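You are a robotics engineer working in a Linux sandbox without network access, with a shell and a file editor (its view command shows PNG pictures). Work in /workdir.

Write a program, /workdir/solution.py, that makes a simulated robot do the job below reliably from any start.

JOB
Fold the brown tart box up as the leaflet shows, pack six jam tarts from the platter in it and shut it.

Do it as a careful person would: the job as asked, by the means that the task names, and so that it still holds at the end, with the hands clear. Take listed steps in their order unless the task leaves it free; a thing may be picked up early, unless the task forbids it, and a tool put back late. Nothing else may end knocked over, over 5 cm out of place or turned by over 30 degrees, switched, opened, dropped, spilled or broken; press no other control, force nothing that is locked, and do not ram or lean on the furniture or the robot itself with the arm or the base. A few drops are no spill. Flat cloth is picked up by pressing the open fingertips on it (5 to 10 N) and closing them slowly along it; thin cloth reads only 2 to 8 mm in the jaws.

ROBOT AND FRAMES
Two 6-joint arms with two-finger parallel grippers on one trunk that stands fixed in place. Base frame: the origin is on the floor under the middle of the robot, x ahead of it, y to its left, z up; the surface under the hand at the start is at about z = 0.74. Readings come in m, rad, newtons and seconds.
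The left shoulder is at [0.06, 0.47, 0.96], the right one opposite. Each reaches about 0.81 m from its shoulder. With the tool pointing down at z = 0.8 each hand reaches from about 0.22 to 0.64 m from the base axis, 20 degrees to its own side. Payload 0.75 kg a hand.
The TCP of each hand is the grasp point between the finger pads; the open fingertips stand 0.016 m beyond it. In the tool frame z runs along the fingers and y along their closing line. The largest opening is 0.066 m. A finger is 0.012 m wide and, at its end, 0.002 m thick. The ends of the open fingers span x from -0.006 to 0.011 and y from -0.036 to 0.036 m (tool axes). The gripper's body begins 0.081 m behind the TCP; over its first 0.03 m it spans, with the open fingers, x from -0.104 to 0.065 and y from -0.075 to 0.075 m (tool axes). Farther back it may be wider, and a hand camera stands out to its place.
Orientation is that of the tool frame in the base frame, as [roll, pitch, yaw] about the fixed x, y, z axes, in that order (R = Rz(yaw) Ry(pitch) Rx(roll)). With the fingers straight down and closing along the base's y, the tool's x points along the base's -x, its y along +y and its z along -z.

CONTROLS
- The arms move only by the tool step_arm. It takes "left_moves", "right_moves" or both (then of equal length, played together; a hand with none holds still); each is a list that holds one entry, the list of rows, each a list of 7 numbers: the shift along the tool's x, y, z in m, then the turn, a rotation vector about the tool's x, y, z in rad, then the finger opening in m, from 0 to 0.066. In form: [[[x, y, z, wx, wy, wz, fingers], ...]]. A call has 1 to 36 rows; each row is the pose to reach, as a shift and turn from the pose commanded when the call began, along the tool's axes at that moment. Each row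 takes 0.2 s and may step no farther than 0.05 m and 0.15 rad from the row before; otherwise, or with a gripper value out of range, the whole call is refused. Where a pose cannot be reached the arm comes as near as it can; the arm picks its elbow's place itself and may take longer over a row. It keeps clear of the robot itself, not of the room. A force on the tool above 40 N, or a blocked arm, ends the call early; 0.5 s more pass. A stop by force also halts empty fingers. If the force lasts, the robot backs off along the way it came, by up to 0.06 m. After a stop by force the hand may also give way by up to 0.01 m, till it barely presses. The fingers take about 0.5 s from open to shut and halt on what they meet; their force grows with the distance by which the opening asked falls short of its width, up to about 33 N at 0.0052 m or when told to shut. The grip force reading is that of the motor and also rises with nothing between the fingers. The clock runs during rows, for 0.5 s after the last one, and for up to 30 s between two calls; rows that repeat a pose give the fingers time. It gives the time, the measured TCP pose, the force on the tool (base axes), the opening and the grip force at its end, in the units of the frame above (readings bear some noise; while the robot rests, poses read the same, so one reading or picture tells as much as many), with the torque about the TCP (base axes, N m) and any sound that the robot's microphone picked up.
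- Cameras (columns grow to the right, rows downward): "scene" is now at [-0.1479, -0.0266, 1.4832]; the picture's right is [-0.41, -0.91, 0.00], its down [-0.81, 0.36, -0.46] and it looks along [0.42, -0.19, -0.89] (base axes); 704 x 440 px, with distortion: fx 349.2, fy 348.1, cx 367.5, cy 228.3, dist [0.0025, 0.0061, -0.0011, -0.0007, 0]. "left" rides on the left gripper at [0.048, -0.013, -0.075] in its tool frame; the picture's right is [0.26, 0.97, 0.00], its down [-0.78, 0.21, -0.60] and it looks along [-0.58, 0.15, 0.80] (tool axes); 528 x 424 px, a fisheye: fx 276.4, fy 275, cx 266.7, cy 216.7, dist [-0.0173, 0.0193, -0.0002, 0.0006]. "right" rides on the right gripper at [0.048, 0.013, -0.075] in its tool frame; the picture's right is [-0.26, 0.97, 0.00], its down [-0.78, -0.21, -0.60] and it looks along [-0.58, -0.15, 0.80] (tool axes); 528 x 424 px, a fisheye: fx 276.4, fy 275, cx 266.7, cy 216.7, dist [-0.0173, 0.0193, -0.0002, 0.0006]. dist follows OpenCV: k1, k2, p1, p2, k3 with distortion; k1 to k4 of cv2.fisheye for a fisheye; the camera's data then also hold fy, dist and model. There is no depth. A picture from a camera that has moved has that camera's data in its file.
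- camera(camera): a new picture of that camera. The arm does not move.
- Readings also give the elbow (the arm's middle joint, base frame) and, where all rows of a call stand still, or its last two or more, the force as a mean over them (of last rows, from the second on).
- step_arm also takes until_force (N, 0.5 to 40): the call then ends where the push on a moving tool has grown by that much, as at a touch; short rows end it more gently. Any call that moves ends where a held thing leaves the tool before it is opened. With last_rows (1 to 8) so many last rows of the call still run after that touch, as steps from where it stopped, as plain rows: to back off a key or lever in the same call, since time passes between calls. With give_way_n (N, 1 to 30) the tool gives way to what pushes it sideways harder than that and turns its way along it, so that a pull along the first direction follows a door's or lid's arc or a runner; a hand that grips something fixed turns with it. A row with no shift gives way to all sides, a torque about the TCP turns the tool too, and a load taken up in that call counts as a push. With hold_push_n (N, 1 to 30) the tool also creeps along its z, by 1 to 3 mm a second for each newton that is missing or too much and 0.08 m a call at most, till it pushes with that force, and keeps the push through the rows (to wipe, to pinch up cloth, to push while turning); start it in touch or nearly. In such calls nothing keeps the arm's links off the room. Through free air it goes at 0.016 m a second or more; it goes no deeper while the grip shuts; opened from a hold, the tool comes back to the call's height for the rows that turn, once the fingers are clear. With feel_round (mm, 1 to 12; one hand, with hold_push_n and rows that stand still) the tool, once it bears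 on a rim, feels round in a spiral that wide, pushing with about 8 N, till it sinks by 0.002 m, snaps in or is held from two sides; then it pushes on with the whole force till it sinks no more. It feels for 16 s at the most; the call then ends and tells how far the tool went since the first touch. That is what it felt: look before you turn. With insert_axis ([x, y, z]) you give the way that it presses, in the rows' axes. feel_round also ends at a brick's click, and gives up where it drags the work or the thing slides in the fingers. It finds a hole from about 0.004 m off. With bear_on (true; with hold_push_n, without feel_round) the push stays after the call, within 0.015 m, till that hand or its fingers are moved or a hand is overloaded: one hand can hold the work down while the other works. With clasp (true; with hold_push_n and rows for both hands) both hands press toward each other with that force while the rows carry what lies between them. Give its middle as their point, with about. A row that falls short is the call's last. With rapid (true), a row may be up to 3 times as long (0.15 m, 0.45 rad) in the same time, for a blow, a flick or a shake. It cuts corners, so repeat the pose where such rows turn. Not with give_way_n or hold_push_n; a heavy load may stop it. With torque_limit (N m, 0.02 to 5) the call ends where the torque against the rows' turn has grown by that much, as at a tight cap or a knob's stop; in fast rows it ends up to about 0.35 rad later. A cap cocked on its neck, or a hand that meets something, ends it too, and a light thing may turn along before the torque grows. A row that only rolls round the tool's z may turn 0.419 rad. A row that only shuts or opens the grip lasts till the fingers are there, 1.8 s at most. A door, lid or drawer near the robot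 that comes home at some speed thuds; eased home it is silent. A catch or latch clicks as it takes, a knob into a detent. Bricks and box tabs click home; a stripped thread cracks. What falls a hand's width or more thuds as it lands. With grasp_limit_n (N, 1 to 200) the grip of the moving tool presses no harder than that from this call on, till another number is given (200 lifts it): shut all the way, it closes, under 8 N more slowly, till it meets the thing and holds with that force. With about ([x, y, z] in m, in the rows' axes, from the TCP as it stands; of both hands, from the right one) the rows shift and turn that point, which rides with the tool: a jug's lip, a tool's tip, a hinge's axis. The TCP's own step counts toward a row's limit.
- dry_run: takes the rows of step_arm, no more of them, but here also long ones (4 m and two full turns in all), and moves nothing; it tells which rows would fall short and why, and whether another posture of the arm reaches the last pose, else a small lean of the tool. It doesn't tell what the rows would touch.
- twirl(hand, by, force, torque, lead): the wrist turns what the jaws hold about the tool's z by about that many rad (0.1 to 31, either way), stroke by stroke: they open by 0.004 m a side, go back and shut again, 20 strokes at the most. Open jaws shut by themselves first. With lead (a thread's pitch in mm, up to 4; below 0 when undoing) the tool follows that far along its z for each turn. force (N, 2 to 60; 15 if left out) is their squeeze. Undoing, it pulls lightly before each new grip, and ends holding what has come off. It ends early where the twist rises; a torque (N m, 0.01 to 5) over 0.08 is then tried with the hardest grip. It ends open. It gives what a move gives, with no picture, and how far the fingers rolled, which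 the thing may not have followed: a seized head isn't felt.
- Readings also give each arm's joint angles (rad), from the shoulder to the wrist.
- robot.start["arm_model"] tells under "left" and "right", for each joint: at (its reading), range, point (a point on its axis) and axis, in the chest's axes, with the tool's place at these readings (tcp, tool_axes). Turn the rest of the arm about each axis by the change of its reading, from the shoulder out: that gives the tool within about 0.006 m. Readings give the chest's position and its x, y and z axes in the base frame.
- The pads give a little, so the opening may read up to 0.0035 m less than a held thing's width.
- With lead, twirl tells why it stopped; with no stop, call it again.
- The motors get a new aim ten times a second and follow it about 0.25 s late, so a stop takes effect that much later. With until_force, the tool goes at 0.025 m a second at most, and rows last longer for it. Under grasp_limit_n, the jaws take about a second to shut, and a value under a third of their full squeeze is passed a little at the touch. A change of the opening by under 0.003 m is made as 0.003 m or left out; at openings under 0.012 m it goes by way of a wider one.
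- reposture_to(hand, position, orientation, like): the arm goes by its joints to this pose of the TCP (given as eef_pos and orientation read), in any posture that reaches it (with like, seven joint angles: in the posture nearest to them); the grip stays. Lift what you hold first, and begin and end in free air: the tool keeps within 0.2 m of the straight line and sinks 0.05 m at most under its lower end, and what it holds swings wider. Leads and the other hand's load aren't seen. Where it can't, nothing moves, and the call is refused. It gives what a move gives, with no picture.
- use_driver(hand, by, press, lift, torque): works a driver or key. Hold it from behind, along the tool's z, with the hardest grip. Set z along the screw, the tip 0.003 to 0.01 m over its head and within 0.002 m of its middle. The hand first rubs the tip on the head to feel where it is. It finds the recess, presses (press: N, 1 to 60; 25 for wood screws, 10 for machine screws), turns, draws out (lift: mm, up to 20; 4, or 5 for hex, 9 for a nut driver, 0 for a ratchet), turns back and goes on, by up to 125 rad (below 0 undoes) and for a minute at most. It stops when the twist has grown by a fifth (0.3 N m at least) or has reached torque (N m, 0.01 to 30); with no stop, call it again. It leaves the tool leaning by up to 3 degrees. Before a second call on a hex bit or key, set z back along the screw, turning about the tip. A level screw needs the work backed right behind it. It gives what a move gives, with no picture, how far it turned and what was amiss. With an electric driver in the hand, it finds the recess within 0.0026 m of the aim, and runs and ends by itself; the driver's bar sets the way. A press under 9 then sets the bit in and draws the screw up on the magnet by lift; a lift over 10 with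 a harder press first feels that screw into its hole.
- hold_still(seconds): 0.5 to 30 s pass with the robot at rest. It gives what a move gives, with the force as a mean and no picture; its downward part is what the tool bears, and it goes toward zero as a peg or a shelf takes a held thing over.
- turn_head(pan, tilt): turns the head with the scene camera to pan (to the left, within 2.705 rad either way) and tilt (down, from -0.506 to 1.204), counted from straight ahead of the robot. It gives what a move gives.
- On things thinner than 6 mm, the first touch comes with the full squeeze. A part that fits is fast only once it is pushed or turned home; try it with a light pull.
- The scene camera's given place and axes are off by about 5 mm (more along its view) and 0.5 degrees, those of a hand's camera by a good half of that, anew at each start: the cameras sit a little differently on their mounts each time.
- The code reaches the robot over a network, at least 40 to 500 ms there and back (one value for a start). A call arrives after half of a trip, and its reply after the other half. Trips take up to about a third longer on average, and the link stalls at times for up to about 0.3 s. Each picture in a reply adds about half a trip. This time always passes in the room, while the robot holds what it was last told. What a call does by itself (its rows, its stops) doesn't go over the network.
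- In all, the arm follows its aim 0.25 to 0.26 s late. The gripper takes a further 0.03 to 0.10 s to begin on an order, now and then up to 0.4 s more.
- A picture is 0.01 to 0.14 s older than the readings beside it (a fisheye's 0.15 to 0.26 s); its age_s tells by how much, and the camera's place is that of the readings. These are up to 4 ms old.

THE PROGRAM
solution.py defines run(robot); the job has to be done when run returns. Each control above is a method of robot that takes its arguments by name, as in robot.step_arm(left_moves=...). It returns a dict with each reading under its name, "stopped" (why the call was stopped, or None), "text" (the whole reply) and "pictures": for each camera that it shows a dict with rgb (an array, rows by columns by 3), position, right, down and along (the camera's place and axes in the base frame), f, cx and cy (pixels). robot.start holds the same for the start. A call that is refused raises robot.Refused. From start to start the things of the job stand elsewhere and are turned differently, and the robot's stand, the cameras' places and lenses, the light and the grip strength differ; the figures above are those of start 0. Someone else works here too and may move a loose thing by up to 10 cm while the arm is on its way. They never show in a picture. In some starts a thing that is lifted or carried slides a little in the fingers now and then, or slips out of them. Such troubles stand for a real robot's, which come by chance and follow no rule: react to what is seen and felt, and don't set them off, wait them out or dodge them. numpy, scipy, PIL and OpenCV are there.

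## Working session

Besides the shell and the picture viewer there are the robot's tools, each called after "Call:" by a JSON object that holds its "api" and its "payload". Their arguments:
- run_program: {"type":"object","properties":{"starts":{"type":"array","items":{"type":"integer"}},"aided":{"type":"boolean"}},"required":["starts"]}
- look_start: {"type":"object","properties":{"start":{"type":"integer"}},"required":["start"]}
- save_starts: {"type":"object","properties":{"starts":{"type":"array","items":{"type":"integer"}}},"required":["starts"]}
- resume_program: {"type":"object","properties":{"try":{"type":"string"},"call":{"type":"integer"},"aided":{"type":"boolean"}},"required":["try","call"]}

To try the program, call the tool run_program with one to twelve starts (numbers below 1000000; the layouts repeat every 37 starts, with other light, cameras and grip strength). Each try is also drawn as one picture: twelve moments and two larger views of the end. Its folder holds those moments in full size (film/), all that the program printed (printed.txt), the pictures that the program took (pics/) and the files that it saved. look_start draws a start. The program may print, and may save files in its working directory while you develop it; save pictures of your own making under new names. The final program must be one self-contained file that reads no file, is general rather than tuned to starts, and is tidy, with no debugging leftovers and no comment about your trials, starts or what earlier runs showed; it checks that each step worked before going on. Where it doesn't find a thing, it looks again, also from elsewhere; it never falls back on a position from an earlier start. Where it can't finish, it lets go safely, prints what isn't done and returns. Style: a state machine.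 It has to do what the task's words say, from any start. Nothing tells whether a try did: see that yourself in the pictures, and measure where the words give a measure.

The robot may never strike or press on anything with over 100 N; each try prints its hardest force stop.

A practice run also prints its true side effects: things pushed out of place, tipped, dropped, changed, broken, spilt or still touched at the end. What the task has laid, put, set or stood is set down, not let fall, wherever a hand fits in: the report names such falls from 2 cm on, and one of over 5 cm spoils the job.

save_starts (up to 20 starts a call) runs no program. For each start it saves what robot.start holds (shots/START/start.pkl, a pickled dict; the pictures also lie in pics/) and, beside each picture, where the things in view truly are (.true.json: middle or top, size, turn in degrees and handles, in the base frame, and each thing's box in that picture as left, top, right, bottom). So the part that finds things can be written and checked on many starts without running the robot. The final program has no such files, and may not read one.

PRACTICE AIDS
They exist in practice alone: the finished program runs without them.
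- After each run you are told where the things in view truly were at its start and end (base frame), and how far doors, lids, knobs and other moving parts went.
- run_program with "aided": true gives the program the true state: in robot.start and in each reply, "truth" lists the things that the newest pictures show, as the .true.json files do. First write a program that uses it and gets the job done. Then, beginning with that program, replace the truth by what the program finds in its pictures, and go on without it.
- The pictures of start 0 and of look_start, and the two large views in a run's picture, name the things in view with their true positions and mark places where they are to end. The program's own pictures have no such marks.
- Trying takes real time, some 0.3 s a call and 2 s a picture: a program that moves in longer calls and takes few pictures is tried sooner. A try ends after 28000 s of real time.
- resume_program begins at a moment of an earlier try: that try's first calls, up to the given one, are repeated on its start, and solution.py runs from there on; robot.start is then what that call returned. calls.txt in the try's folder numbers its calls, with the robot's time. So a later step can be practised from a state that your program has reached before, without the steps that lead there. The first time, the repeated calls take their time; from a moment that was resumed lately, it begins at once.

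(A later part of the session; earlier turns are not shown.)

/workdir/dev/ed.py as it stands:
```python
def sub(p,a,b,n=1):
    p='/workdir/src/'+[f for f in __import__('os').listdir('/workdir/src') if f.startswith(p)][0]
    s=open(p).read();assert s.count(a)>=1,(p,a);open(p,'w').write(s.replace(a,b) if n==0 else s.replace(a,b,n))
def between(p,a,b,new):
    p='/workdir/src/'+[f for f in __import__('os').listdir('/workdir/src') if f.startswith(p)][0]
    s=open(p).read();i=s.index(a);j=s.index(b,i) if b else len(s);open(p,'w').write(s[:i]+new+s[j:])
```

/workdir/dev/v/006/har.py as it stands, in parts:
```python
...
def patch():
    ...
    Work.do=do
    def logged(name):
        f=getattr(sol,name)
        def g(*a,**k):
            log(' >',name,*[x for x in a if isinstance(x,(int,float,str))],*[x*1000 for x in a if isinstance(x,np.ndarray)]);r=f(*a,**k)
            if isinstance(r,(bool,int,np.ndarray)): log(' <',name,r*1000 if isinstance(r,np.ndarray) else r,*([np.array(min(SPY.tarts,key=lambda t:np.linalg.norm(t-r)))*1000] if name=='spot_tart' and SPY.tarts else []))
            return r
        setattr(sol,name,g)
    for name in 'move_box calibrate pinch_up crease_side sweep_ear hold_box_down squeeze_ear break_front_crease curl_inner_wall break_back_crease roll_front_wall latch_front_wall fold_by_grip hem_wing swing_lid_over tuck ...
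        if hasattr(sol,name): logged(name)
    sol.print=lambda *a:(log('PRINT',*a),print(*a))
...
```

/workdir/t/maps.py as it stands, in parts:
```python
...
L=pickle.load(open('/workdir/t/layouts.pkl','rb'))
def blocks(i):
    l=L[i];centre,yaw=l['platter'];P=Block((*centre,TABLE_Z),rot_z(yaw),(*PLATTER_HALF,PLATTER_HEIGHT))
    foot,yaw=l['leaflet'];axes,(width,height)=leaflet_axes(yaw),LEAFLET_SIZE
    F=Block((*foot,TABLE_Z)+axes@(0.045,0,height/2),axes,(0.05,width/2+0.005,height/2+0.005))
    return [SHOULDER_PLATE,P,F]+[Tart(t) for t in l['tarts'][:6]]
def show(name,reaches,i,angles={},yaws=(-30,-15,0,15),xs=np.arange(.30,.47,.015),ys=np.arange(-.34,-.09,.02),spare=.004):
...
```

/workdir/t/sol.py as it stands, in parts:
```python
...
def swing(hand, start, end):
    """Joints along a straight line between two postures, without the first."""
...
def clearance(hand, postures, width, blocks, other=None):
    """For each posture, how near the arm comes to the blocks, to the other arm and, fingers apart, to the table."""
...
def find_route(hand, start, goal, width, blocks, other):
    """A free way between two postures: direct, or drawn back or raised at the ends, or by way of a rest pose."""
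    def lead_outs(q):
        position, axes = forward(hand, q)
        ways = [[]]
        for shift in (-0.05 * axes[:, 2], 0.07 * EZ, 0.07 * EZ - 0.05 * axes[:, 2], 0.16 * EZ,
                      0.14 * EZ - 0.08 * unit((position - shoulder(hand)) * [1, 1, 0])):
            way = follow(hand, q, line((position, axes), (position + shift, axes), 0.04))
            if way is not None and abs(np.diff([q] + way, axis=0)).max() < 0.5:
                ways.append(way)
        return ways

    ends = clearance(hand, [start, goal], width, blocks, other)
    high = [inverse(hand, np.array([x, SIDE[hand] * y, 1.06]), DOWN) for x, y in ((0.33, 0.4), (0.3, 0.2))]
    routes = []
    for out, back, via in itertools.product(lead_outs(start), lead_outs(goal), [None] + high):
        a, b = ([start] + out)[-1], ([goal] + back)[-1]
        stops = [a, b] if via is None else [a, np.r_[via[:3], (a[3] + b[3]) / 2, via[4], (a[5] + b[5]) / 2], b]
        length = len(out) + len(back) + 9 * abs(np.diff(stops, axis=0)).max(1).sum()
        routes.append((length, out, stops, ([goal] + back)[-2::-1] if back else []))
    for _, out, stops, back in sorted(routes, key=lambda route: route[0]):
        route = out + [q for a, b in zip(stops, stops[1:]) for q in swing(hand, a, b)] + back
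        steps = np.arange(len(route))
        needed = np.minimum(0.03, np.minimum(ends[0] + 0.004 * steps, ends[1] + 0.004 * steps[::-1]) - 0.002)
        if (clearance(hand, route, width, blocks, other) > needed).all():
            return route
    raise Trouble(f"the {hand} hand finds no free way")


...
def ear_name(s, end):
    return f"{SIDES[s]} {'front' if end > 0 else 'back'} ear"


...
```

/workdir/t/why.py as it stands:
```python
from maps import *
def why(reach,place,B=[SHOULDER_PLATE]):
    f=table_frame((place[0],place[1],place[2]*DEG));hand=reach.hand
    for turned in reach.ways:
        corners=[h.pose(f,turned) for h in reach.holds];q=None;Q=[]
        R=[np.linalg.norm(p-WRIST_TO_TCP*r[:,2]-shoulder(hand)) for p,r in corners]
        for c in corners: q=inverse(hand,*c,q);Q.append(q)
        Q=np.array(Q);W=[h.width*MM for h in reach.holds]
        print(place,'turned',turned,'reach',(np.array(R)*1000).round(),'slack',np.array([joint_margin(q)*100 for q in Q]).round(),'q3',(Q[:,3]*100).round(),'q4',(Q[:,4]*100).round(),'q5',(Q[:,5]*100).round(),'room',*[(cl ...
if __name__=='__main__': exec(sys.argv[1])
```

```bash
cd /workdir/t; cat > a.py <<'E'
from maps import *
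from why import why
L[0]['platter']=(L[0]['platter'][0]+[0,.042],L[0]['platter'][1]);L[0]['tarts']=[t+[0,.042,0] for t in L[0]['tarts']]
A={'far side':89,'near side':89,'front':89,'top':85,'inner':94,'back':25,**{ear_name(s,e):89 for s in SIDES for e in (1,-1)}}
for k in range(1,7):
  show('lid %d'%k,lambda f:[LID_REACHES[0],LID_REACHES[k]],0,A,yaws=(-35,-25,-15,-8,0,8,16),xs=np.arange(.30,.41,.015),ys=np.arange(-.28,-.09,.02))
B=blocks(0)
for k in (3,5):
  for pl in ((.375,-.16,-8),(.36,-.18,-15),(.375,-.16,0)): why(LID_REACHES[k],pl,B)
E
time python a.py
```

```text
lid 1 layout 0 cols y -0.1 .. -0.28 yaws (-35, -25, -15, -8, 0, 8, 16)
  0.405 ##########  ##########  ##########  ##.#######  ##########  ##########  ##########  
  0.390 ##########  ##10######  ##...#####  ##....0000  #......000  ##########  ##########  
  0.375 ##########  ##110#####  ##....0000  #......000  ##.....000  ##########  ##########  
  0.360 ##10000000  ##11100000  #.....0000  ##.....000  #.......00  ##11....00  ##########  
  0.345 ##10000000  #111100000  #......000  #.......00  ##......00  ##.......0  ##########  
  0.330 #111000000  #111110000  #11....000  #.......00  ##.......0  ##.......0  ###1110000  
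  0.315 #111000000  #111110000  #11111..00  #.......00  ##.......0  ##.......0  ###1000000  
  0.300 1111100000  1111111000  #111111100  #........0  ##.......0  ##.......0  ##00000000  
lid 2 layout 0 cols y -0.1 .. -0.28 yaws (-35, -25, -15, -8, 0, 8, 16)
  0.405 ##########  ##########  ##########  ##.#######  ##########  ##########  ##########  
  0.390 ##########  ##.0######  ##...#####  ##....0000  #111111000  ##########  ##########  
  0.375 ##########  ##1.0#####  ##....0000  #......000  ##11111000  ##########  ##########  
  0.360 ##10000000  ##11.00000  #.....0000  ##.....000  #.......00  ##11111100  ##########  
  0.345 ##10000000  #111100000  #......000  #.......00  ##......00  ##11111110  ##########  
  0.330 #111000000  #111110000  #......000  #.......00  ##.......0  ##11111110  ###1110000  
  0.315 #111000000  #111110000  #.......00  #.......00  ##.......0  ##.......0  ###1000000  
  0.300 1111100000  1111111000  #1......00  #........0  ##.......0  ##.......0  ##00000000  
lid 3 layout 0 cols y -0.1 .. -0.28 yaws (-35, -25, -15, -8, 0, 8, 16)
  0.405 ##########  ##########  ##########  ##1#######  ##########  ##########  ##########  
  0.390 ##########  ##.0######  ##...#####  ##....0000  #111111000  ##########  ##########  
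  0.375 ##########  ##..0#####  ##....0000  #......000  ##11111000  ##########  ##########  
  0.360 ##10000000  ##...00000  #.....0000  ##.....000  #11111..00  ##11111100  ##########  
  0.345 ##10000000  #....00000  #......000  #.......00  ##......00  ##11111110  ##########  
  0.330 #111000000  #.....0000  #......000  #.......00  ##.......0  ##11111110  ###1110000  
  0.315 #111000000  #.....0000  #.......00  #.......00  ##.......0  ##111111.0  ###1000000  
  0.300 1111100000  .......000  #.......00  #........0  ##.......0  ##11111..0  ##00000000  
lid 4 layout 0 cols y -0.1 .. -0.28 yaws (-35, -25, -15, -8, 0, 8, 16)
  0.405 ##########  ##########  ##########  ##.#######  ##########  ##########  ##########  
  0.390 ##########  ##.0######  ##...#####  ##....0000  #111111000  ##########  ##########  
  0.375 ##########  ##..0#####  ##....0000  #......000  ##.....000  ##########  ##########  
  0.360 ##10000000  ##...00000  #.....0000  ##.....000  #.......00  ##11111100  ##########  
  0.345 ##10000000  #....00000  #......000  #.......00  ##......00  ##.......0  ##########  
  0.330 #111000000  #111110000  #......000  #.......00  ##.......0  ##.......0  ###1110000  
  0.315 #111000000  #111110000  #.......00  #.......00  ##.......0  ##.......0  ###.000000  
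  0.300 1111100000  1111111000  #111111100  #........0  ##.......0  ##.......0  ##00000000  
lid 5 layout 0 cols y -0.1 .. -0.28 yaws (-35, -25, -15, -8, 0, 8, 16)
  0.405 ##########  ##########  ##########  ##1#######  ##########  ##########  ##########  
  0.390 ##########  ##10######  ##111#####  ##11110000  #......000  ##########  ##########  
  0.375 ##########  ##110#####  ##11110000  #111111000  ##.....000  ##########  ##########  
  0.360 ##10000000  ##11100000  #111110000  ##11111000  #111111100  ##......00  ##########  
  0.345 ##10000000  #111100000  #111111000  #111111100  ##11111100  ##.......0  ##########  
  0.330 #111000000  #111110000  #111111000  #111111100  ##11111110  ##.......0  ###...0000  
  0.315 #111000000  #111110000  #111111100  #111111100  ##11111110  ##.......0  ###.000000  
  0.300 1111100000  1111111000  #111111100  #111111110  ##11111110  ##111111.0  ##00000000  
lid 6 layout 0 cols y -0.1 .. -0.28 yaws (-35, -25, -15, -8, 0, 8, 16)
  0.405 ##########  ##########  ##########  ##.#######  ##########  ##########  ##########  
  0.390 ##########  ##10######  ##111#####  ##....0000  #......000  ##########  ##########  
  0.375 ##########  ##110#####  ##11110000  #111111000  ##.....000  ##########  ##########  
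  0.360 ##10000000  ##11100000  #111110000  ##11111000  #.......00  ##......00  ##########  
  0.345 ##10000000  #111100000  #111111000  #111111100  ##11111100  ##.......0  ##########  
  0.330 #111000000  #111110000  #111111000  #111111100  ##11111110  ##.......0  ###...0000  
  0.315 #111000000  #111110000  #111111100  #111111100  ##11111110  ##.......0  ###.000000  
  0.300 1111100000  1111111000  #111111100  #111111110  ##11111110  ##11111110  ##00000000  
(0.375, -0.16, -8) turned 1 reach [475. 453. 437. 432. 414. 385. 353. 367. 391. 414.] slack [ 44.  45.  73.  83.  92. 103.  60.  78.  82.  65.] q3 [89. 94. 80. 73. 70. 72. 79. 84. 89. 93.] q4 [168. 157. 142. 135. 126. 115. 105. 115. 129. 141.] q5 [ -84.  -88.  -73.  -93. -138. -188. -245. -227. -203. -183.] room [ 67.  48. 137. 166. 190. 197. 184. 170. 132.  97.] [ 67.  48. 137. 166. 190. 197. 192. 170. 132.  97.] [ 26. -11.  -2.  16.  62.  85. 104.  88.  66.  46.]
(0.375, -0.16, -8) turned -1 reach [468. 445. 429. 425. 408. 383. 355. 367. 389. 411.] slack [ 46.  46.  65.  84.  93. 102. 101.  98.  81.  65.] q3 [88. 94. 80. 73. 70. 72. 79. 84. 89. 92.] q4 [168. 157. 141. 134. 125. 115. 105. 115. 128. 140.] q5 [229. 224. 240. 220. 174. 124.  67.  85. 108. 129.] room [ 67.  48. 137. 166. 181. 180. 179. 146. 102.  69.] [ 67.  48. 137. 166. 181. 180. 179. 146. 102.  69.] [ 45.  35.  52.  61.  62.  85. 104.  87.  66.  46.]
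(0.36, -0.18, -15) turned 1 reach [422. 400. 383. 379. 362. 334. 302. 314. 337. 360.] slack [55. 55. 84. 91. 99. 93. 57. 72. 93. 76.] q3 [85. 93. 82. 75. 73. 74. 81. 87. 91. 93.] q4 [161. 150. 135. 128. 120. 110. 101. 110. 124. 135.] q5 [ -96. -100.  -81.  -98. -142. -191. -248. -233. -212. -194.] room [ 67.  48. 137. 166. 185. 167. 140. 134. 132.  97.] [ 67.  48. 137. 166. 190. 197. 192. 170. 132.  97.] [ 67.  48.  57.  69. 114. 135. 156. 144. 124.  97.]
(0.36, -0.18, -15) turned -1 reach [416. 392. 375. 372. 356. 332. 303. 314. 335. 357.] slack [ 57.  57.  73.  91. 100.  92.  81.  85.  93.  75.] q3 [84. 92. 81. 75. 72. 74. 81. 87. 91. 92.] q4 [160. 149. 134. 128. 119. 109. 101. 110. 123. 134.] q5 [217. 212. 232. 214. 169. 120.  63.  79. 100. 118.] room [ 67.  48. 131. 144. 144. 155. 140. 133. 102.  69.] [ 67.  48. 137. 166. 181. 180. 179. 146. 102.  69.] [ 67.  48. 108. 114. 117. 135. 156. 144. 102.  69.]
(0.375, -0.16, 0) turned 1 reach [533. 509. 490. 482. 462. 432. 400. 418. 445. 470.] slack [27. 31. 58. 68. 78. 89. 58. 79. 68. 52.] q3 [89. 92. 76. 69. 66. 68. 74. 79. 84. 88.] q4 [182. 170. 154. 148. 138. 126. 115. 125. 140. 153.] q5 [ -71.  -77.  -68.  -91. -138. -190. -247. -226. -198. -175.] room [ 67.  48. 137. 166. 190. 197. 192. 170. 132.  97.] [ 67.  48. 137. 166. 190. 197. 192. 170. 132.  97.] [ -5. -45. -49. -24.  19.  42.  64.  42.  19.  -5.]
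(0.375, -0.16, 0) turned -1 reach [526. 502. 482. 475. 457. 431. 403. 419. 444. 467.] slack [29. 33. 60. 70. 79. 88. 95. 84. 67. 51.] q3 [88. 91. 76. 69. 66. 68. 74. 78. 83. 87.] q4 [181. 169. 153. 147. 137. 125. 115. 125. 140. 152.] q5 [241. 235. 245. 221. 174. 122.  65.  87. 114. 137.] room [ 67.  48. 137. 166. 181. 180. 179. 146. 102.  69.] [ 67.  48. 137. 166. 181. 180. 179. 146. 102.  69.] [ -5. -17.   6.  15.  19.  42.  62.  42.  19.  -5.]
(0.375, -0.16, -8) turned 1 reach [274. 242. 213. 211. 206. 199. 193. 201. 221. 243.] slack [70. 59. 48. 47. 46. 43. 41. 44. 51. 59.] q3 [ 59.  72.  76.  80.  87.  94. 100.  96.  87.  80.] q4 [144. 130. 129. 131. 132. 129. 124. 132. 138. 140.] q5 [-130. -138.  -83.  -40.    5.   50.   98.   49.   -6.  -46.] room [ 12.  -4.  34.  52.  59.  37.  26.   6.  11. -10.] [ 67.  48. 128. 149. 129. 123. 125.  91.  49.  23.] [ 67.  48. 128. 149. 129. 123. 125.  91.  49.  23.]
(0.375, -0.16, -8) turned -1 reach [269. 236. 206. 205. 203. 199. 196. 201. 217. 237.] slack [  68.   56.   46.   29.  -17.  -63. -111.  -61.   -5.   36.] q3 [ 57.  70.  74.  79.  87.  95. 101.  96.  87.  79.] q4 [144. 129. 130. 132. 133. 131. 125. 134. 139. 141.] q5 [183. 175. 230. 276. 322. 368. 416. 366. 310. 269.] room [  3.   1.  34.  52.  60.  65.  68.  39.  12. -11.] [ 67.  48. 128. 150. 158. 161. 158. 134.  96.  66.] [ 67.  48. 128. 150. 158. 161. 158. 134.  96.  66.]
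(0.36, -0.18, -15) turned 1 reach [232. 197. 162. 161. 156. 150. 144. 152. 175. 199.] slack [55. 43. 30. 30. 28. 26. 24. 27. 35. 43.] q3 [48. 62. 69. 75. 81. 87. 92. 85. 75. 68.] q4 [137. 120. 130. 134. 135. 134. 130. 133. 131. 130.] q5 [-139. -148.  -89.  -42.    2.   48.   96.   41.  -17.  -56.] room [-12. -12.  23.  43.  36.  18.  20. -12. -10. -13.] [ 67.  48. 128. 149. 129. 123. 125.  91.  49.  23.] [ 67.  48. 128. 149. 129. 123. 125.  91.  49.  23.]
(0.36, -0.18, -15) turned -1 reach [227. 192. 156. 156. 153. 150. 148. 152. 171. 193.] slack [  53.   41.   28.   28.  -15.  -62. -110.  -54.    5.   41.] q3 [45. 59. 67. 74. 81. 88. 94. 87. 75. 66.] q4 [137. 119. 132. 136. 138. 136. 131. 135. 134. 131.] q5 [174. 166. 225. 273. 320. 367. 415. 359. 300. 259.] room [-13. -13.  23.  43.  51.  56.  53.  30.  -9. -13.] [ 67.  48. 128. 150. 158. 161. 158. 134.  96.  66.] [ 67.  48. 128. 150. 158. 161. 158. 134.  96.  66.]
(0.375, -0.16, 0) turned 1 reach [335. 302. 270. 266. 262. 256. 249. 261. 282. 302.] slack [63. 70. 69. 67. 66. 64. 61. 65. 71. 66.] q3 [59. 68. 69. 72. 80. 87. 93. 90. 83. 77.] q4 [156. 143. 137. 137. 138. 136. 130. 140. 148. 152.] q5 [-122. -127.  -82.  -41.    4.   51.   98.   54.    4.  -34.] room [41. 29. 64. 74. 73. 86. 47. 63. 31. 17.] [ 67.  48. 128. 149. 129. 123. 125.  91.  49.  23.] [ 67.  48. 128. 149. 129. 123. 125.  91.  49.  23.]
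(0.375, -0.16, 0) turned -1 reach [330. 297. 264. 260. 258. 255. 252. 261. 278. 297.] slack [  63.   71.   66.   32.  -15.  -62. -110.  -66.  -15.   24.] q3 [57. 66. 68. 72. 80. 88. 94. 90. 83. 77.] q4 [156. 142. 137. 138. 140. 137. 131. 141. 149. 153.] q5 [191. 185. 231. 273. 320. 367. 415. 371. 320. 281.] room [28.  9. 63. 74. 73. 87. 88. 74. 31. 16.] [ 67.  48. 128. 150. 158. 161. 158. 134.  96.  66.] [ 67.  48. 128. 150. 158. 161. 158. 134.  96.  66.]
real	0m13.743s
user	0m13.655s
sys	0m0.056s
```

```bash
cd /workdir/dev; python - <<'E'
from ed import *
sub('g',"""    for _, out, stops, back in sorted(routes, key=lambda route: route[0]):
        route = out + [q for a, b in zip(stops, stops[1:]) for q in swing(hand, a, b)] + back
        steps = np.arange(len(route))
        needed = np.minimum(0.03, np.minimum(ends[0] + 0.004 * steps, ends[1] + 0.004 * steps[::-1]) - 0.002)
        if (clearance(hand, route, width, blocks, other) > needed).all():
            return route
""","""    routes.sort(key=lambda route: route[0])
    for berth, (_, out, stops, back) in itertools.product((0.03, 0.015), routes):
        route = out + [q for a, b in zip(stops, stops[1:]) for q in swing(hand, a, b)] + back
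        growth = np.arange(len(route)) * berth / 7.5
        needed = np.minimum(berth, np.minimum(ends[0] + growth, ends[1] + growth[::-1]) - 0.002)
        if (clearance(hand, route, width, blocks, other) > needed).all():
            return route
""")
E
cd ../t; time python mock.py "[0]" 2>&1 | tail -32
```

```text
   square_back_ears 29 s robot, 0.1 s cpu
   square_back_ears 56 s robot, 6.0 s cpu
   square_back_ears 7 s robot, 0.0 s cpu
   break_creases 32 s robot, 2.2 s cpu
   break_creases 21 s robot, 0.1 s cpu
   break_creases 41 s robot, 1.9 s cpu
   break_creases 0 s robot, 0.0 s cpu
   close_front 54 s robot, 0.3 s cpu
   latch_front 25 s robot, 0.1 s cpu
   fold_lid 60 s robot, 12.6 s cpu
   fold_lid 25 s robot, 0.2 s cpu
   fold_lid 22 s robot, 0.1 s cpu
   fold_lid 24 s robot, 0.1 s cpu
   fold_lid 22 s robot, 0.1 s cpu
   fold_lid 20 s robot, 0.1 s cpu
   fold_lid 0 s robot, 0.0 s cpu
   pack_tarts 24 s robot, 6.0 s cpu
   count_tarts 4 s robot, 0.0 s cpu
   place_tart 18 s robot, 0.4 s cpu
   place_tart 21 s robot, 0.4 s cpu
   place_tart 22 s robot, 0.5 s cpu
   place_tart 21 s robot, 0.4 s cpu
   place_tart 21 s robot, 0.5 s cpu
   place_tart 20 s robot, 0.4 s cpu
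   place_tart 22 s robot, 0.5 s cpu
   place_tart 21 s robot, 0.3 s cpu
   place_tart 21 s robot, 0.1 s cpu
   place_tart 0 s robot, 0.0 s cpu
   count_tarts 5 s robot, 0.0 s cpu
   shut_lid 67 s robot, 0.4 s cpu
   check_lid 25 s robot, 0.1 s cpu
0 ok clock 1156 cpu 70 pics 181 tartmoves 9 learn_(290,-254,0) PUSH[ 0. 42.] raise_(395,-225,-6) raise_(395,-225,-4) fold_e(335,-240,-1) square(395,-225,-6) break_(320,-275,-3) break_(380,-190,-20) fold_l(330,-260,5) pack_t(385,-140,-3)
real	1m11.:00s
user	1m11.045s
sys	0m0.093s
```

```bash
cd /workdir; sed -i "s/for name in 'move_box /for name in 'push_platter move_box /" dev/har.py; python mk.py "(job.runs[job.state]>13 and job.state is not place_tart) or har.SPY.clock>2100"; cd t; cp mock.py mock_bg.py; (nice python mock.py "range(37)" > /tmp/mall.txt 2>&1 &)
```

```text
/workdir/dev/v/007
```

Call:
{"api": "run_program", "payload": {"starts": [0,9,14,27,30,33], "aided": true}}

```text
start 0: the program ran to its end; ended at 58 s after 45 calls; force stops 0; side effects: none; picture: runs/143_start0/film.png
truly, at the start (base frame, m): brown tart box middle [0.305, -0.299, 0.741], turned -180.0 degrees; jam tart middle [0.485, 0.164, 0.761], turned 160.0 degrees; brown tart box inside top [0.305, -0.3, 0.743], turned -180.0 degrees; jam tart middle [0.409, 0.113, 0.761], turned 147.0 degrees; jam tart middle [0.386, -0.01, 0.761], turned -154.0 degrees; jam tart middle [0.53, 0.094, 0.761], turned 172.0 degrees; jam tart middle [0.339, 0.063, 0.761], turned 170.0 degrees; jam tart middle [0.463, 0.044, 0.761], turned 130.0 degrees; platter middle [0.436, 0.078, 0.745], turned 125.0 degrees; brown tart box inner wall middle [0.303, -0.126, 0.741], turned to 0.0 degrees (shut 90.0, open 0.0); brown tart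 box wall top middle [0.303, -0.15, 0.741], turned to 0.0 degrees (shut 90.0, open 0.0); brown tart box front wall middle [0.304, -0.175, 0.741], turned to -0.0 degrees (shut 90.0, open 0.0); brown tart box right front ear middle [0.186, -0.174, 0.741], turned to 0.0 degrees (shut 90.0, open 0.0); brown tart box left front ear middle [0.422, -0.172, 0.741], turned to 0.0 degrees (shut 90.0, open 0.0); brown tart box right side middle [0.186, -0.3, 0.741], turned to 0.0 degrees (shut 90.0, open 0.0); brown tart box left side middle [0.423, -0.298, 0.741], turned to 0.0 degrees (shut 90.0, open 0.0)
truly, at the end (base frame, m): brown tart box middle [0.305, -0.299, 0.741], turned -180.0 degrees; jam tart middle [0.485, 0.164, 0.761], turned 160.0 degrees; brown tart box inside top [0.305, -0.3, 0.743], turned -180.0 degrees; jam tart middle [0.409, 0.113, 0.761], turned 147.0 degrees; jam tart middle [0.386, -0.01, 0.761], turned -154.0 degrees; jam tart middle [0.53, 0.094, 0.761], turned 172.0 degrees; jam tart middle [0.339, 0.063, 0.761], turned 170.0 degrees; jam tart middle [0.463, 0.044, 0.761], turned 130.0 degrees; brown tart box back wall middle [0.306, -0.422, 0.741], turned to -0.0 degrees (shut 90.0, open 0.0); brown tart box lid middle [0.307, -0.54, 0.741], turned to 0.0 degrees (shut 90.0, open 0.0); brown tart box left back ear middle [0.424, -0.42, 0.741], turned to 0.0 degrees (shut 90.0, open 0.0); brown tart box right back ear middle [0.188, -0.422, 0.741], turned to 0.0 degrees (shut 90.0, open 0.0); brown tart box left lid wing middle [0.415, -0.542, 0.741], turned to 0.0 degrees (shut 90.0, open 0.0); brown tart box right lid wing middle [0.198, -0.544, 0.741], turned to 0.0 degrees (shut 90.0, open 0.0); brown tart box lid flap middle [0.308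, -0.653, 0.741], turned to 0.0 degrees (shut 90.0, open 0.0); brown tart box left side middle [0.423, -0.298, 0.741], turned to 0.0 degrees (shut 90.0, open 0.0)
truly, parts that move: brown tart box inner wall turns from 90 (shut) to 0 (open) degrees: 0 at the start, 0 to 0 on the way, 0 at the end; brown tart box wall top turns from 90 (shut) to 0 (open) degrees: 0 at the start, 0 to 0 on the way, 0 at the end; brown tart box front wall turns from 90 (shut) to 0 (open) degrees: -0 at the start, -0 to -0 on the way, -0 at the end; brown tart box right front ear turns from 90 (shut) to 0 (open) degrees: 0 at the start, 0 to 0 on the way, 0 at the end; brown tart box left front ear turns from 90 (shut) to 0 (open) degrees: 0 at the start, 0 to 0 on the way, 0 at the end; brown tart box right side turns from 90 (shut) to 0 (open) degrees: 0 at the start, 0 to 0 on the way, 0 at the end; brown tart box left side turns from 90 (shut) to 0 (open) degrees: 0 at the start, 0 to 0 on the way, 0 at the end; brown tart box back wall turns from 90 (shut) to 0 (open) degrees: -0 at the start, -0 to -0 on the way, -0 at the end
Trying again, as there is no room to work on the box.
Trying again, as there is no room to work on the box.
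Trying again, as there is no room to work on the box.
Giving up: the box is not folded, and nothing after that is done.

start 9: the program ran to its end; ended at 1213 s after 737 calls; force stops 0; side effects: none; picture: runs/143_start9/film.png
truly, at the start (base frame, m): brown tart box middle [0.449, -0.116, 0.741], turned -163.0 degrees; jam tart middle [0.547, 0.129, 0.761], turned -123.0 degrees; brown tart box inside top [0.45, -0.118, 0.743], turned -163.0 degrees; jam tart middle [0.633, 0.144, 0.761], turned -87.0 degrees; jam tart middle [0.613, 0.236, 0.761], turned -163.0 degrees; jam tart middle [0.594, 0.317, 0.761], turned -121.0 degrees; jam tart middle [0.528, 0.214, 0.761], turned -147.0 degrees; jam tart middle [0.512, 0.304, 0.761], turned -133.0 degrees; platter middle [0.572, 0.224, 0.745], turned -168.0 degrees; brown tart box right front ear middle [0.3, -0.031, 0.741], turned to 0.0 degrees (shut 90.0, open 0.0); brown tart box right side middle [0.336, -0.151, 0.741], turned to 0.0 degrees (shut 90.0, open 0.0); brown tart box front wall middle [0.413, 0.002, 0.741], turned to -0.0 degrees (shut 90.0, open 0.0); brown tart box wall top middle [0.406, 0.025, 0.741], turned to 0.0 degrees (shut 90.0, open 0.0); brown tart box inner wall middle [0.398, 0.049, 0.741], turned to 0.0 degrees (shut 90.0, open 0.0); brown tart box right back ear middle [0.372, -0.268, 0.741], turned to 0.0 degrees (shut 90.0, open 0.0); brown tart box back wall middle [0.485, -0.234, 0.741], turned to -0.0 degrees (shut 90.0, open 0.0)
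truly, at the end (base frame, m): brown tart box inside top [0.398, -0.16, 0.743], turned 179.0 degrees; brown tart box back wall middle [0.396, -0.261, 0.763], turned to 87.2 degrees (shut 90.0, open 0.0); brown tart box lid middle [0.398, -0.166, 0.781], turned to 94.7 degrees (shut 90.0, open 0.0); brown tart box right lid wing middle [0.306, -0.162, 0.764], turned to 90.3 degrees (shut 90.0, open 0.0); brown tart box right side middle [0.301, -0.157, 0.763], turned to 89.4 degrees (shut 90.0, open 0.0)
truly, parts that move: brown tart box right front ear turns from 90 (shut) to 0 (open) degrees: 0 at the start, -1.2 to 90 on the way, 89.5 at the end; brown tart box right side turns from 90 (shut) to 0 (open) degrees: 0 at the start, 0 to 134.9 on the way, 89.4 at the end; brown tart box front wall turns from 90 (shut) to 0 (open) degrees: -0 at the start, -0 to 90.7 on the way, 89.4 at the end; brown tart box wall top turns from 90 (shut) to 0 (open) degrees: 0 at the start, 0 to 82 on the way, 81.9 at the end; brown tart box inner wall turns from 90 (shut) to 0 (open) degrees: 0 at the start, 0 to 132.7 on the way, 97.2 at the end; brown tart box right back ear turns from 90 (shut) to 0 (open) degrees: 0 at the start, 0 to 166.3 on the way, 87.1 at the end; brown tart box back wall turns from 90 (shut) to 0 (open) degrees: -0 at the start, -0.3 to 90.6 on the way, 87.2 at the end; brown tart box left front ear turns from 90 (shut) to 0 (open) degrees: 0 at the start, -1.4 to 90.1 on the way, 89.5 at the end
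Trying again, as a tart isn't where it should be.

start 14: the program ran to its end; ended at 1258 s after 727 calls; force stops 0; side effects: none; picture: runs/143_start14/film.png
truly, at the start (base frame, m): brown tart box middle [0.318, -0.251, 0.741], turned -172.0 degrees; jam tart middle [0.428, 0.145, 0.761], turned 134.0 degrees; brown tart box inside top [0.319, -0.252, 0.743], turned -172.0 degrees; jam tart middle [0.379, 0.03, 0.761], turned -167.0 degrees; jam tart middle [0.349, 0.111, 0.761], turned 157.0 degrees; jam tart middle [0.514, 0.178, 0.761], turned 147.0 degrees; jam tart middle [0.465, 0.066, 0.761], turned 117.0 degrees; jam tart middle [0.542, 0.099, 0.761], turned 159.0 degrees; brown tart box front wall middle [0.301, -0.129, 0.741], turned to -0.0 degrees (shut 90.0, open 0.0); brown tart box wall top middle [0.298, -0.104, 0.741], turned to 0.0 degrees (shut 90.0, open 0.0); brown tart box inner wall middle [0.294, -0.08, 0.741], turned to 0.0 degrees (shut 90.0, open 0.0); brown tart box left front ear middle [0.418, -0.11, 0.741], turned to 0.0 degrees (shut 90.0, open 0.0); brown tart box right front ear middle [0.184, -0.143, 0.741], turned to 0.0 degrees (shut 90.0, open 0.0); brown tart box left side middle [0.435, -0.234, 0.741], turned to 0.0 degrees (shut 90.0, open 0.0); platter middle [0.446, 0.104, 0.745], turned 113.0 degrees; brown tart box right side middle [0.201, -0.267, 0.741], turned to 0.0 degrees (shut 90.0, open 0.0)
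truly, at the end (base frame, m): brown tart box inside top [0.393, -0.16, 0.743], turned 178.0 degrees; brown tart box back wall middle [0.39, -0.26, 0.763], turned to 87.3 degrees (shut 90.0, open 0.0); brown tart box lid middle [0.393, -0.165, 0.781], turned to 94.7 degrees (shut 90.0, open 0.0); brown tart box right lid wing middle [0.302, -0.16, 0.764], turned to 93.1 degrees (shut 90.0, open 0.0); brown tart box right side middle [0.297, -0.155, 0.763], turned to 89.4 degrees (shut 90.0, open 0.0)
truly, parts that move: brown tart box front wall turns from 90 (shut) to 0 (open) degrees: -0 at the start, -0 to 90.7 on the way, 89.4 at the end; brown tart box wall top turns from 90 (shut) to 0 (open) degrees: 0 at the start, 0 to 80.8 on the way, 80.6 at the end; brown tart box inner wall turns from 90 (shut) to 0 (open) degrees: 0 at the start, 0 to 125.8 on the way, 98.3 at the end; brown tart box left front ear turns from 90 (shut) to 0 (open) degrees: 0 at the start, -1.7 to 90.1 on the way, 89.5 at the end; brown tart box right front ear turns from 90 (shut) to 0 (open) degrees: 0 at the start, -0.3 to 90.5 on the way, 89.6 at the end; brown tart box left side turns from 90 (shut) to 0 (open) degrees: 0 at the start, -0.1 to 136.3 on the way, 89.4 at the end; brown tart box right side turns from 90 (shut) to 0 (open) degrees: 0 at the start, 0 to 131.9 on the way, 89.4 at the end; brown tart box lid turns from 90 (shut) to 0 (open) degrees: 0 at the start, -6.3 to 94.7 on the way, 94.7 at the end
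Trying again, as a tart isn't where it should be.

start 27: the program ran to its end; ended at 1239 s after 666 calls; force stops 0; side effects: none; picture: runs/143_start27/film.png
truly, at the start (base frame, m): brown tart box middle [0.338, -0.246, 0.741], turned 149.0 degrees; jam tart middle [0.422, 0.296, 0.761], turned -138.0 degrees; brown tart box inside top [0.337, -0.247, 0.743], turned 149.0 degrees; jam tart middle [0.323, 0.13, 0.761], turned -140.0 degrees; jam tart middle [0.409, 0.12, 0.761], turned -104.0 degrees; jam tart middle [0.417, 0.213, 0.761], turned 180.0 degrees; jam tart middle [0.34, 0.307, 0.761], turned -150.0 degrees; jam tart middle [0.33, 0.216, 0.761], turned -164.0 degrees; brown tart box right front ear middle [0.302, -0.077, 0.741], turned to 0.0 degrees (shut 90.0, open 0.0); brown tart box inner wall middle [0.427, -0.098, 0.741], turned to 0.0 degrees (shut 90.0, open 0.0); brown tart box wall top middle [0.415, -0.119, 0.741], turned to 0.0 degrees (shut 90.0, open 0.0); brown tart box front wall middle [0.402, -0.14, 0.741], turned to -0.0 degrees (shut 90.0, open 0.0); brown tart box right side middle [0.237, -0.185, 0.741], turned to 0.0 degrees (shut 90.0, open 0.0); platter middle [0.374, 0.214, 0.745], turned 175.0 degrees; brown tart box left front ear middle [0.504, -0.2, 0.741], turned to 0.0 degrees (shut 90.0, open 0.0); brown tart box left side middle [0.439, -0.307, 0.741], turned to 0.0 degrees (shut 90.0, open 0.0)
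truly, at the end (base frame, m): brown tart box inside top [0.391, -0.156, 0.743], turned 178.0 degrees; brown tart box back wall middle [0.389, -0.257, 0.763], turned to 87.2 degrees (shut 90.0, open 0.0); platter middle [0.374, 0.214, 0.745], turned 175.0 degrees; brown tart box lid middle [0.391, -0.161, 0.781], turned to 94.7 degrees (shut 90.0, open 0.0); brown tart box right lid wing middle [0.299, -0.156, 0.764], turned to 90.4 degrees (shut 90.0, open 0.0); brown tart box right side middle [0.295, -0.152, 0.763], turned to 89.4 degrees (shut 90.0, open 0.0)
truly, parts that move: brown tart box right front ear turns from 90 (shut) to 0 (open) degrees: 0 at the start, 0 to 90 on the way, 89.6 at the end; brown tart box inner wall turns from 90 (shut) to 0 (open) degrees: 0 at the start, 0 to 126.1 on the way, 95.2 at the end; brown tart box wall top turns from 90 (shut) to 0 (open) degrees: 0 at the start, 0 to 84 on the way, 83.9 at the end; brown tart box front wall turns from 90 (shut) to 0 (open) degrees: -0 at the start, -0 to 90.7 on the way, 89.3 at the end; brown tart box right side turns from 90 (shut) to 0 (open) degrees: 0 at the start, -0.1 to 129.6 on the way, 89.4 at the end; brown tart box left front ear turns from 90 (shut) to 0 (open) degrees: 0 at the start, -2.2 to 90 on the way, 89.5 at the end; brown tart box left side turns from 90 (shut) to 0 (open) degrees: 0 at the start, -0.1 to 136.9 on the way, 89.4 at the end; brown tart box left lid wing turns from 90 (shut) to 0 (open) degrees: 0 at the start, 0 to 171.8 on the way, 89.8 at the end
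Trying again, as no hand can bring a tart to its place.

start 30: the program ran to its end; ended at 1203 s after 607 calls; force stops 0; side effects: none; picture: runs/143_start30/film.png
truly, at the start (base frame, m): brown tart box middle [0.443, -0.324, 0.741], turned 177.0 degrees; jam tart middle [0.47, 0.138, 0.761], turned 140.0 degrees; brown tart box inside top [0.442, -0.326, 0.743], turned 177.0 degrees; jam tart middle [0.298, 0.094, 0.761], turned 150.0 degrees; jam tart middle [0.408, 0.034, 0.761], turned 110.0 degrees; jam tart middle [0.318, 0.009, 0.761], turned -174.0 degrees; jam tart middle [0.381, 0.117, 0.761], turned 126.0 degrees; jam tart middle [0.488, 0.057, 0.761], turned 152.0 degrees; brown tart box right side middle [0.324, -0.318, 0.741], turned to 0.0 degrees (shut 90.0, open 0.0); brown tart box right front ear middle [0.331, -0.193, 0.741], turned to 0.0 degrees (shut 90.0, open 0.0); brown tart box front wall middle [0.448, -0.201, 0.741], turned to -0.0 degrees (shut 90.0, open 0.0); brown tart box wall top middle [0.45, -0.176, 0.741], turned to 0.0 degrees (shut 90.0, open 0.0); brown tart box inner wall middle [0.451, -0.152, 0.741], turned to 0.0 degrees (shut 90.0, open 0.0); platter middle [0.394, 0.074, 0.745], turned 105.0 degrees; brown tart box right back ear middle [0.319, -0.441, 0.741], turned to 0.0 degrees (shut 90.0, open 0.0); brown tart box back wall middle [0.437, -0.447, 0.741], turned to -0.0 degrees (shut 90.0, open 0.0)
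truly, at the end (base frame, m): brown tart box inside top [0.39, -0.159, 0.743], turned 179.0 degrees; brown tart box back wall middle [0.389, -0.26, 0.763], turned to 87.3 degrees (shut 90.0, open 0.0); brown tart box lid middle [0.39, -0.165, 0.781], turned to 94.7 degrees (shut 90.0, open 0.0); brown tart box right lid wing middle [0.299, -0.161, 0.764], turned to 93.1 degrees (shut 90.0, open 0.0); brown tart box right side middle [0.294, -0.156, 0.763], turned to 89.4 degrees (shut 90.0, open 0.0)
truly, parts that move: brown tart box right side turns from 90 (shut) to 0 (open) degrees: 0 at the start, -0.1 to 128.8 on the way, 89.4 at the end; brown tart box right front ear turns from 90 (shut) to 0 (open) degrees: 0 at the start, 0 to 90 on the way, 89.7 at the end; brown tart box front wall turns from 90 (shut) to 0 (open) degrees: -0 at the start, -0 to 90.7 on the way, 89.4 at the end; brown tart box wall top turns from 90 (shut) to 0 (open) degrees: 0 at the start, 0 to 80.7 on the way, 80.6 at the end; brown tart box inner wall turns from 90 (shut) to 0 (open) degrees: 0 at the start, 0 to 125.6 on the way, 98.5 at the end; brown tart box right back ear turns from 90 (shut) to 0 (open) degrees: 0 at the start, 0 to 167.8 on the way, 89.4 at the end; brown tart box back wall turns from 90 (shut) to 0 (open) degrees: -0 at the start, -0.3 to 90.6 on the way, 87.3 at the end; brown tart box left side turns from 90 (shut) to 0 (open) degrees: 0 at the start, -0.1 to 136 on the way, 89.4 at the end

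start 33: the program ran to its end; ended at 756 s after 433 calls; force stops 1, the hardest at 40 N; side effects: none; picture: runs/143_start33/film.png
truly, at the start (base frame, m): brown tart box middle [0.311, -0.258, 0.741], turned 159.0 degrees; jam tart middle [0.477, 0.076, 0.761], turned 75.0 degrees; brown tart box inside top [0.31, -0.26, 0.743], turned 159.0 degrees; jam tart middle [0.356, 0.089, 0.761], turned 45.0 degrees; jam tart middle [0.42, 0.148, 0.761], turned 61.0 degrees; jam tart middle [0.295, 0.16, 0.761], turned 121.0 degrees; jam tart middle [0.411, 0.026, 0.761], turned 87.0 degrees; jam tart middle [0.364, 0.214, 0.761], turned 85.0 degrees; platter middle [0.387, 0.119, 0.745], turned 40.0 degrees; brown tart box front wall middle [0.354, -0.142, 0.741], turned to -0.0 degrees (shut 90.0, open 0.0); brown tart box wall top middle [0.363, -0.119, 0.741], turned to 0.0 degrees (shut 90.0, open 0.0); brown tart box inner wall middle [0.371, -0.096, 0.741], turned to 0.0 degrees (shut 90.0, open 0.0); brown tart box right front ear middle [0.244, -0.099, 0.741], turned to 0.0 degrees (shut 90.0, open 0.0); brown tart box right side middle [0.2, -0.217, 0.741], turned to 0.0 degrees (shut 90.0, open 0.0); brown tart box left front ear middle [0.465, -0.182, 0.741], turned to 0.0 degrees (shut 90.0, open 0.0); brown tart box left side middle [0.421, -0.299, 0.741], turned to 0.0 degrees (shut 90.0, open 0.0)
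truly, at the end (base frame, m): brown tart box middle [0.38, -0.22, 0.742], turned 162.0 degrees; jam tart middle [0.484, 0.109, 0.761], turned 79.0 degrees; brown tart box inside top [0.379, -0.221, 0.743], turned 162.0 degrees; jam tart middle [0.363, 0.111, 0.761], turned 49.0 degrees; jam tart middle [0.422, 0.175, 0.761], turned 66.0 degrees; jam tart middle [0.297, 0.177, 0.761], turned 126.0 degrees; jam tart middle [0.422, 0.053, 0.761], turned 91.0 degrees; jam tart middle [0.36, 0.236, 0.761], turned 89.0 degrees; brown tart box left side middle [0.478, -0.253, 0.762], turned to 71.0 degrees (shut 90.0, open 0.0); brown tart box right side middle [0.268, -0.182, 0.742], turned to 0.1 degrees (shut 90.0, open 0.0); brown tart box front wall middle [0.419, -0.103, 0.742], turned to 0.1 degrees (shut 90.0, open 0.0); brown tart box back wall middle [0.341, -0.337, 0.742], turned to 0.0 degrees (shut 90.0, open 0.0); brown tart box left back ear middle [0.437, -0.368, 0.763], turned to 7.0 degrees (shut 90.0, open 0.0); brown tart box left front ear middle [0.518, -0.134, 0.762], turned to -1.2 degrees (shut 90.0, open 0.0); brown tart box wall top middle [0.427, -0.079, 0.742], turned to -0.0 degrees (shut 90.0, open 0.0); brown tart box right back ear middle [0.229, -0.299, 0.742], turned to 0.4 degrees (shut 90.0, open 0.0)
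truly, parts that move: brown tart box front wall turns from 90 (shut) to 0 (open) degrees: -0 at the start, -0 to 0.1 on the way, 0.1 at the end; brown tart box wall top turns from 90 (shut) to 0 (open) degrees: 0 at the start, 0 to 0 on the way, -0 at the end; brown tart box inner wall turns from 90 (shut) to 0 (open) degrees: 0 at the start, 0 to 0 on the way, -0 at the end; brown tart box right front ear turns from 90 (shut) to 0 (open) degrees: 0 at the start, 0 to 0.1 on the way, 0.1 at the end; brown tart box right side turns from 90 (shut) to 0 (open) degrees: 0 at the start, 0 to 0.1 on the way, 0.1 at the end; brown tart box left front ear turns from 90 (shut) to 0 (open) degrees: 0 at the start, -1.7 to 0 on the way, -1.2 at the end; brown tart box left side turns from 90 (shut) to 0 (open) degrees: 0 at the start, -0.1 to 136.3 on the way, 71 at the end; brown tart box back wall turns from 90 (shut) to 0 (open) degrees: -0 at the start, -0 to 0.5 on the way, 0 at the end
Trying again, as there is no room to work on the box.
Trying again, as the right hand was stopped (stopped in row 3 (right hand): the force on the tool passed its limit at 40 N (the readings are from after the stop); the commanded pose is now the measured one).
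Trying again, as there is no room to work on the box.
Trying again, as there is no room to work on the box.
Trying again, as there is no room to work on the box.
Trying again, as there is no room to work on the box.
Trying again, as there is no room to work on the box.
Trying again, as there is no room to work on the box.
Trying again, as there is no room to work on the box.
```

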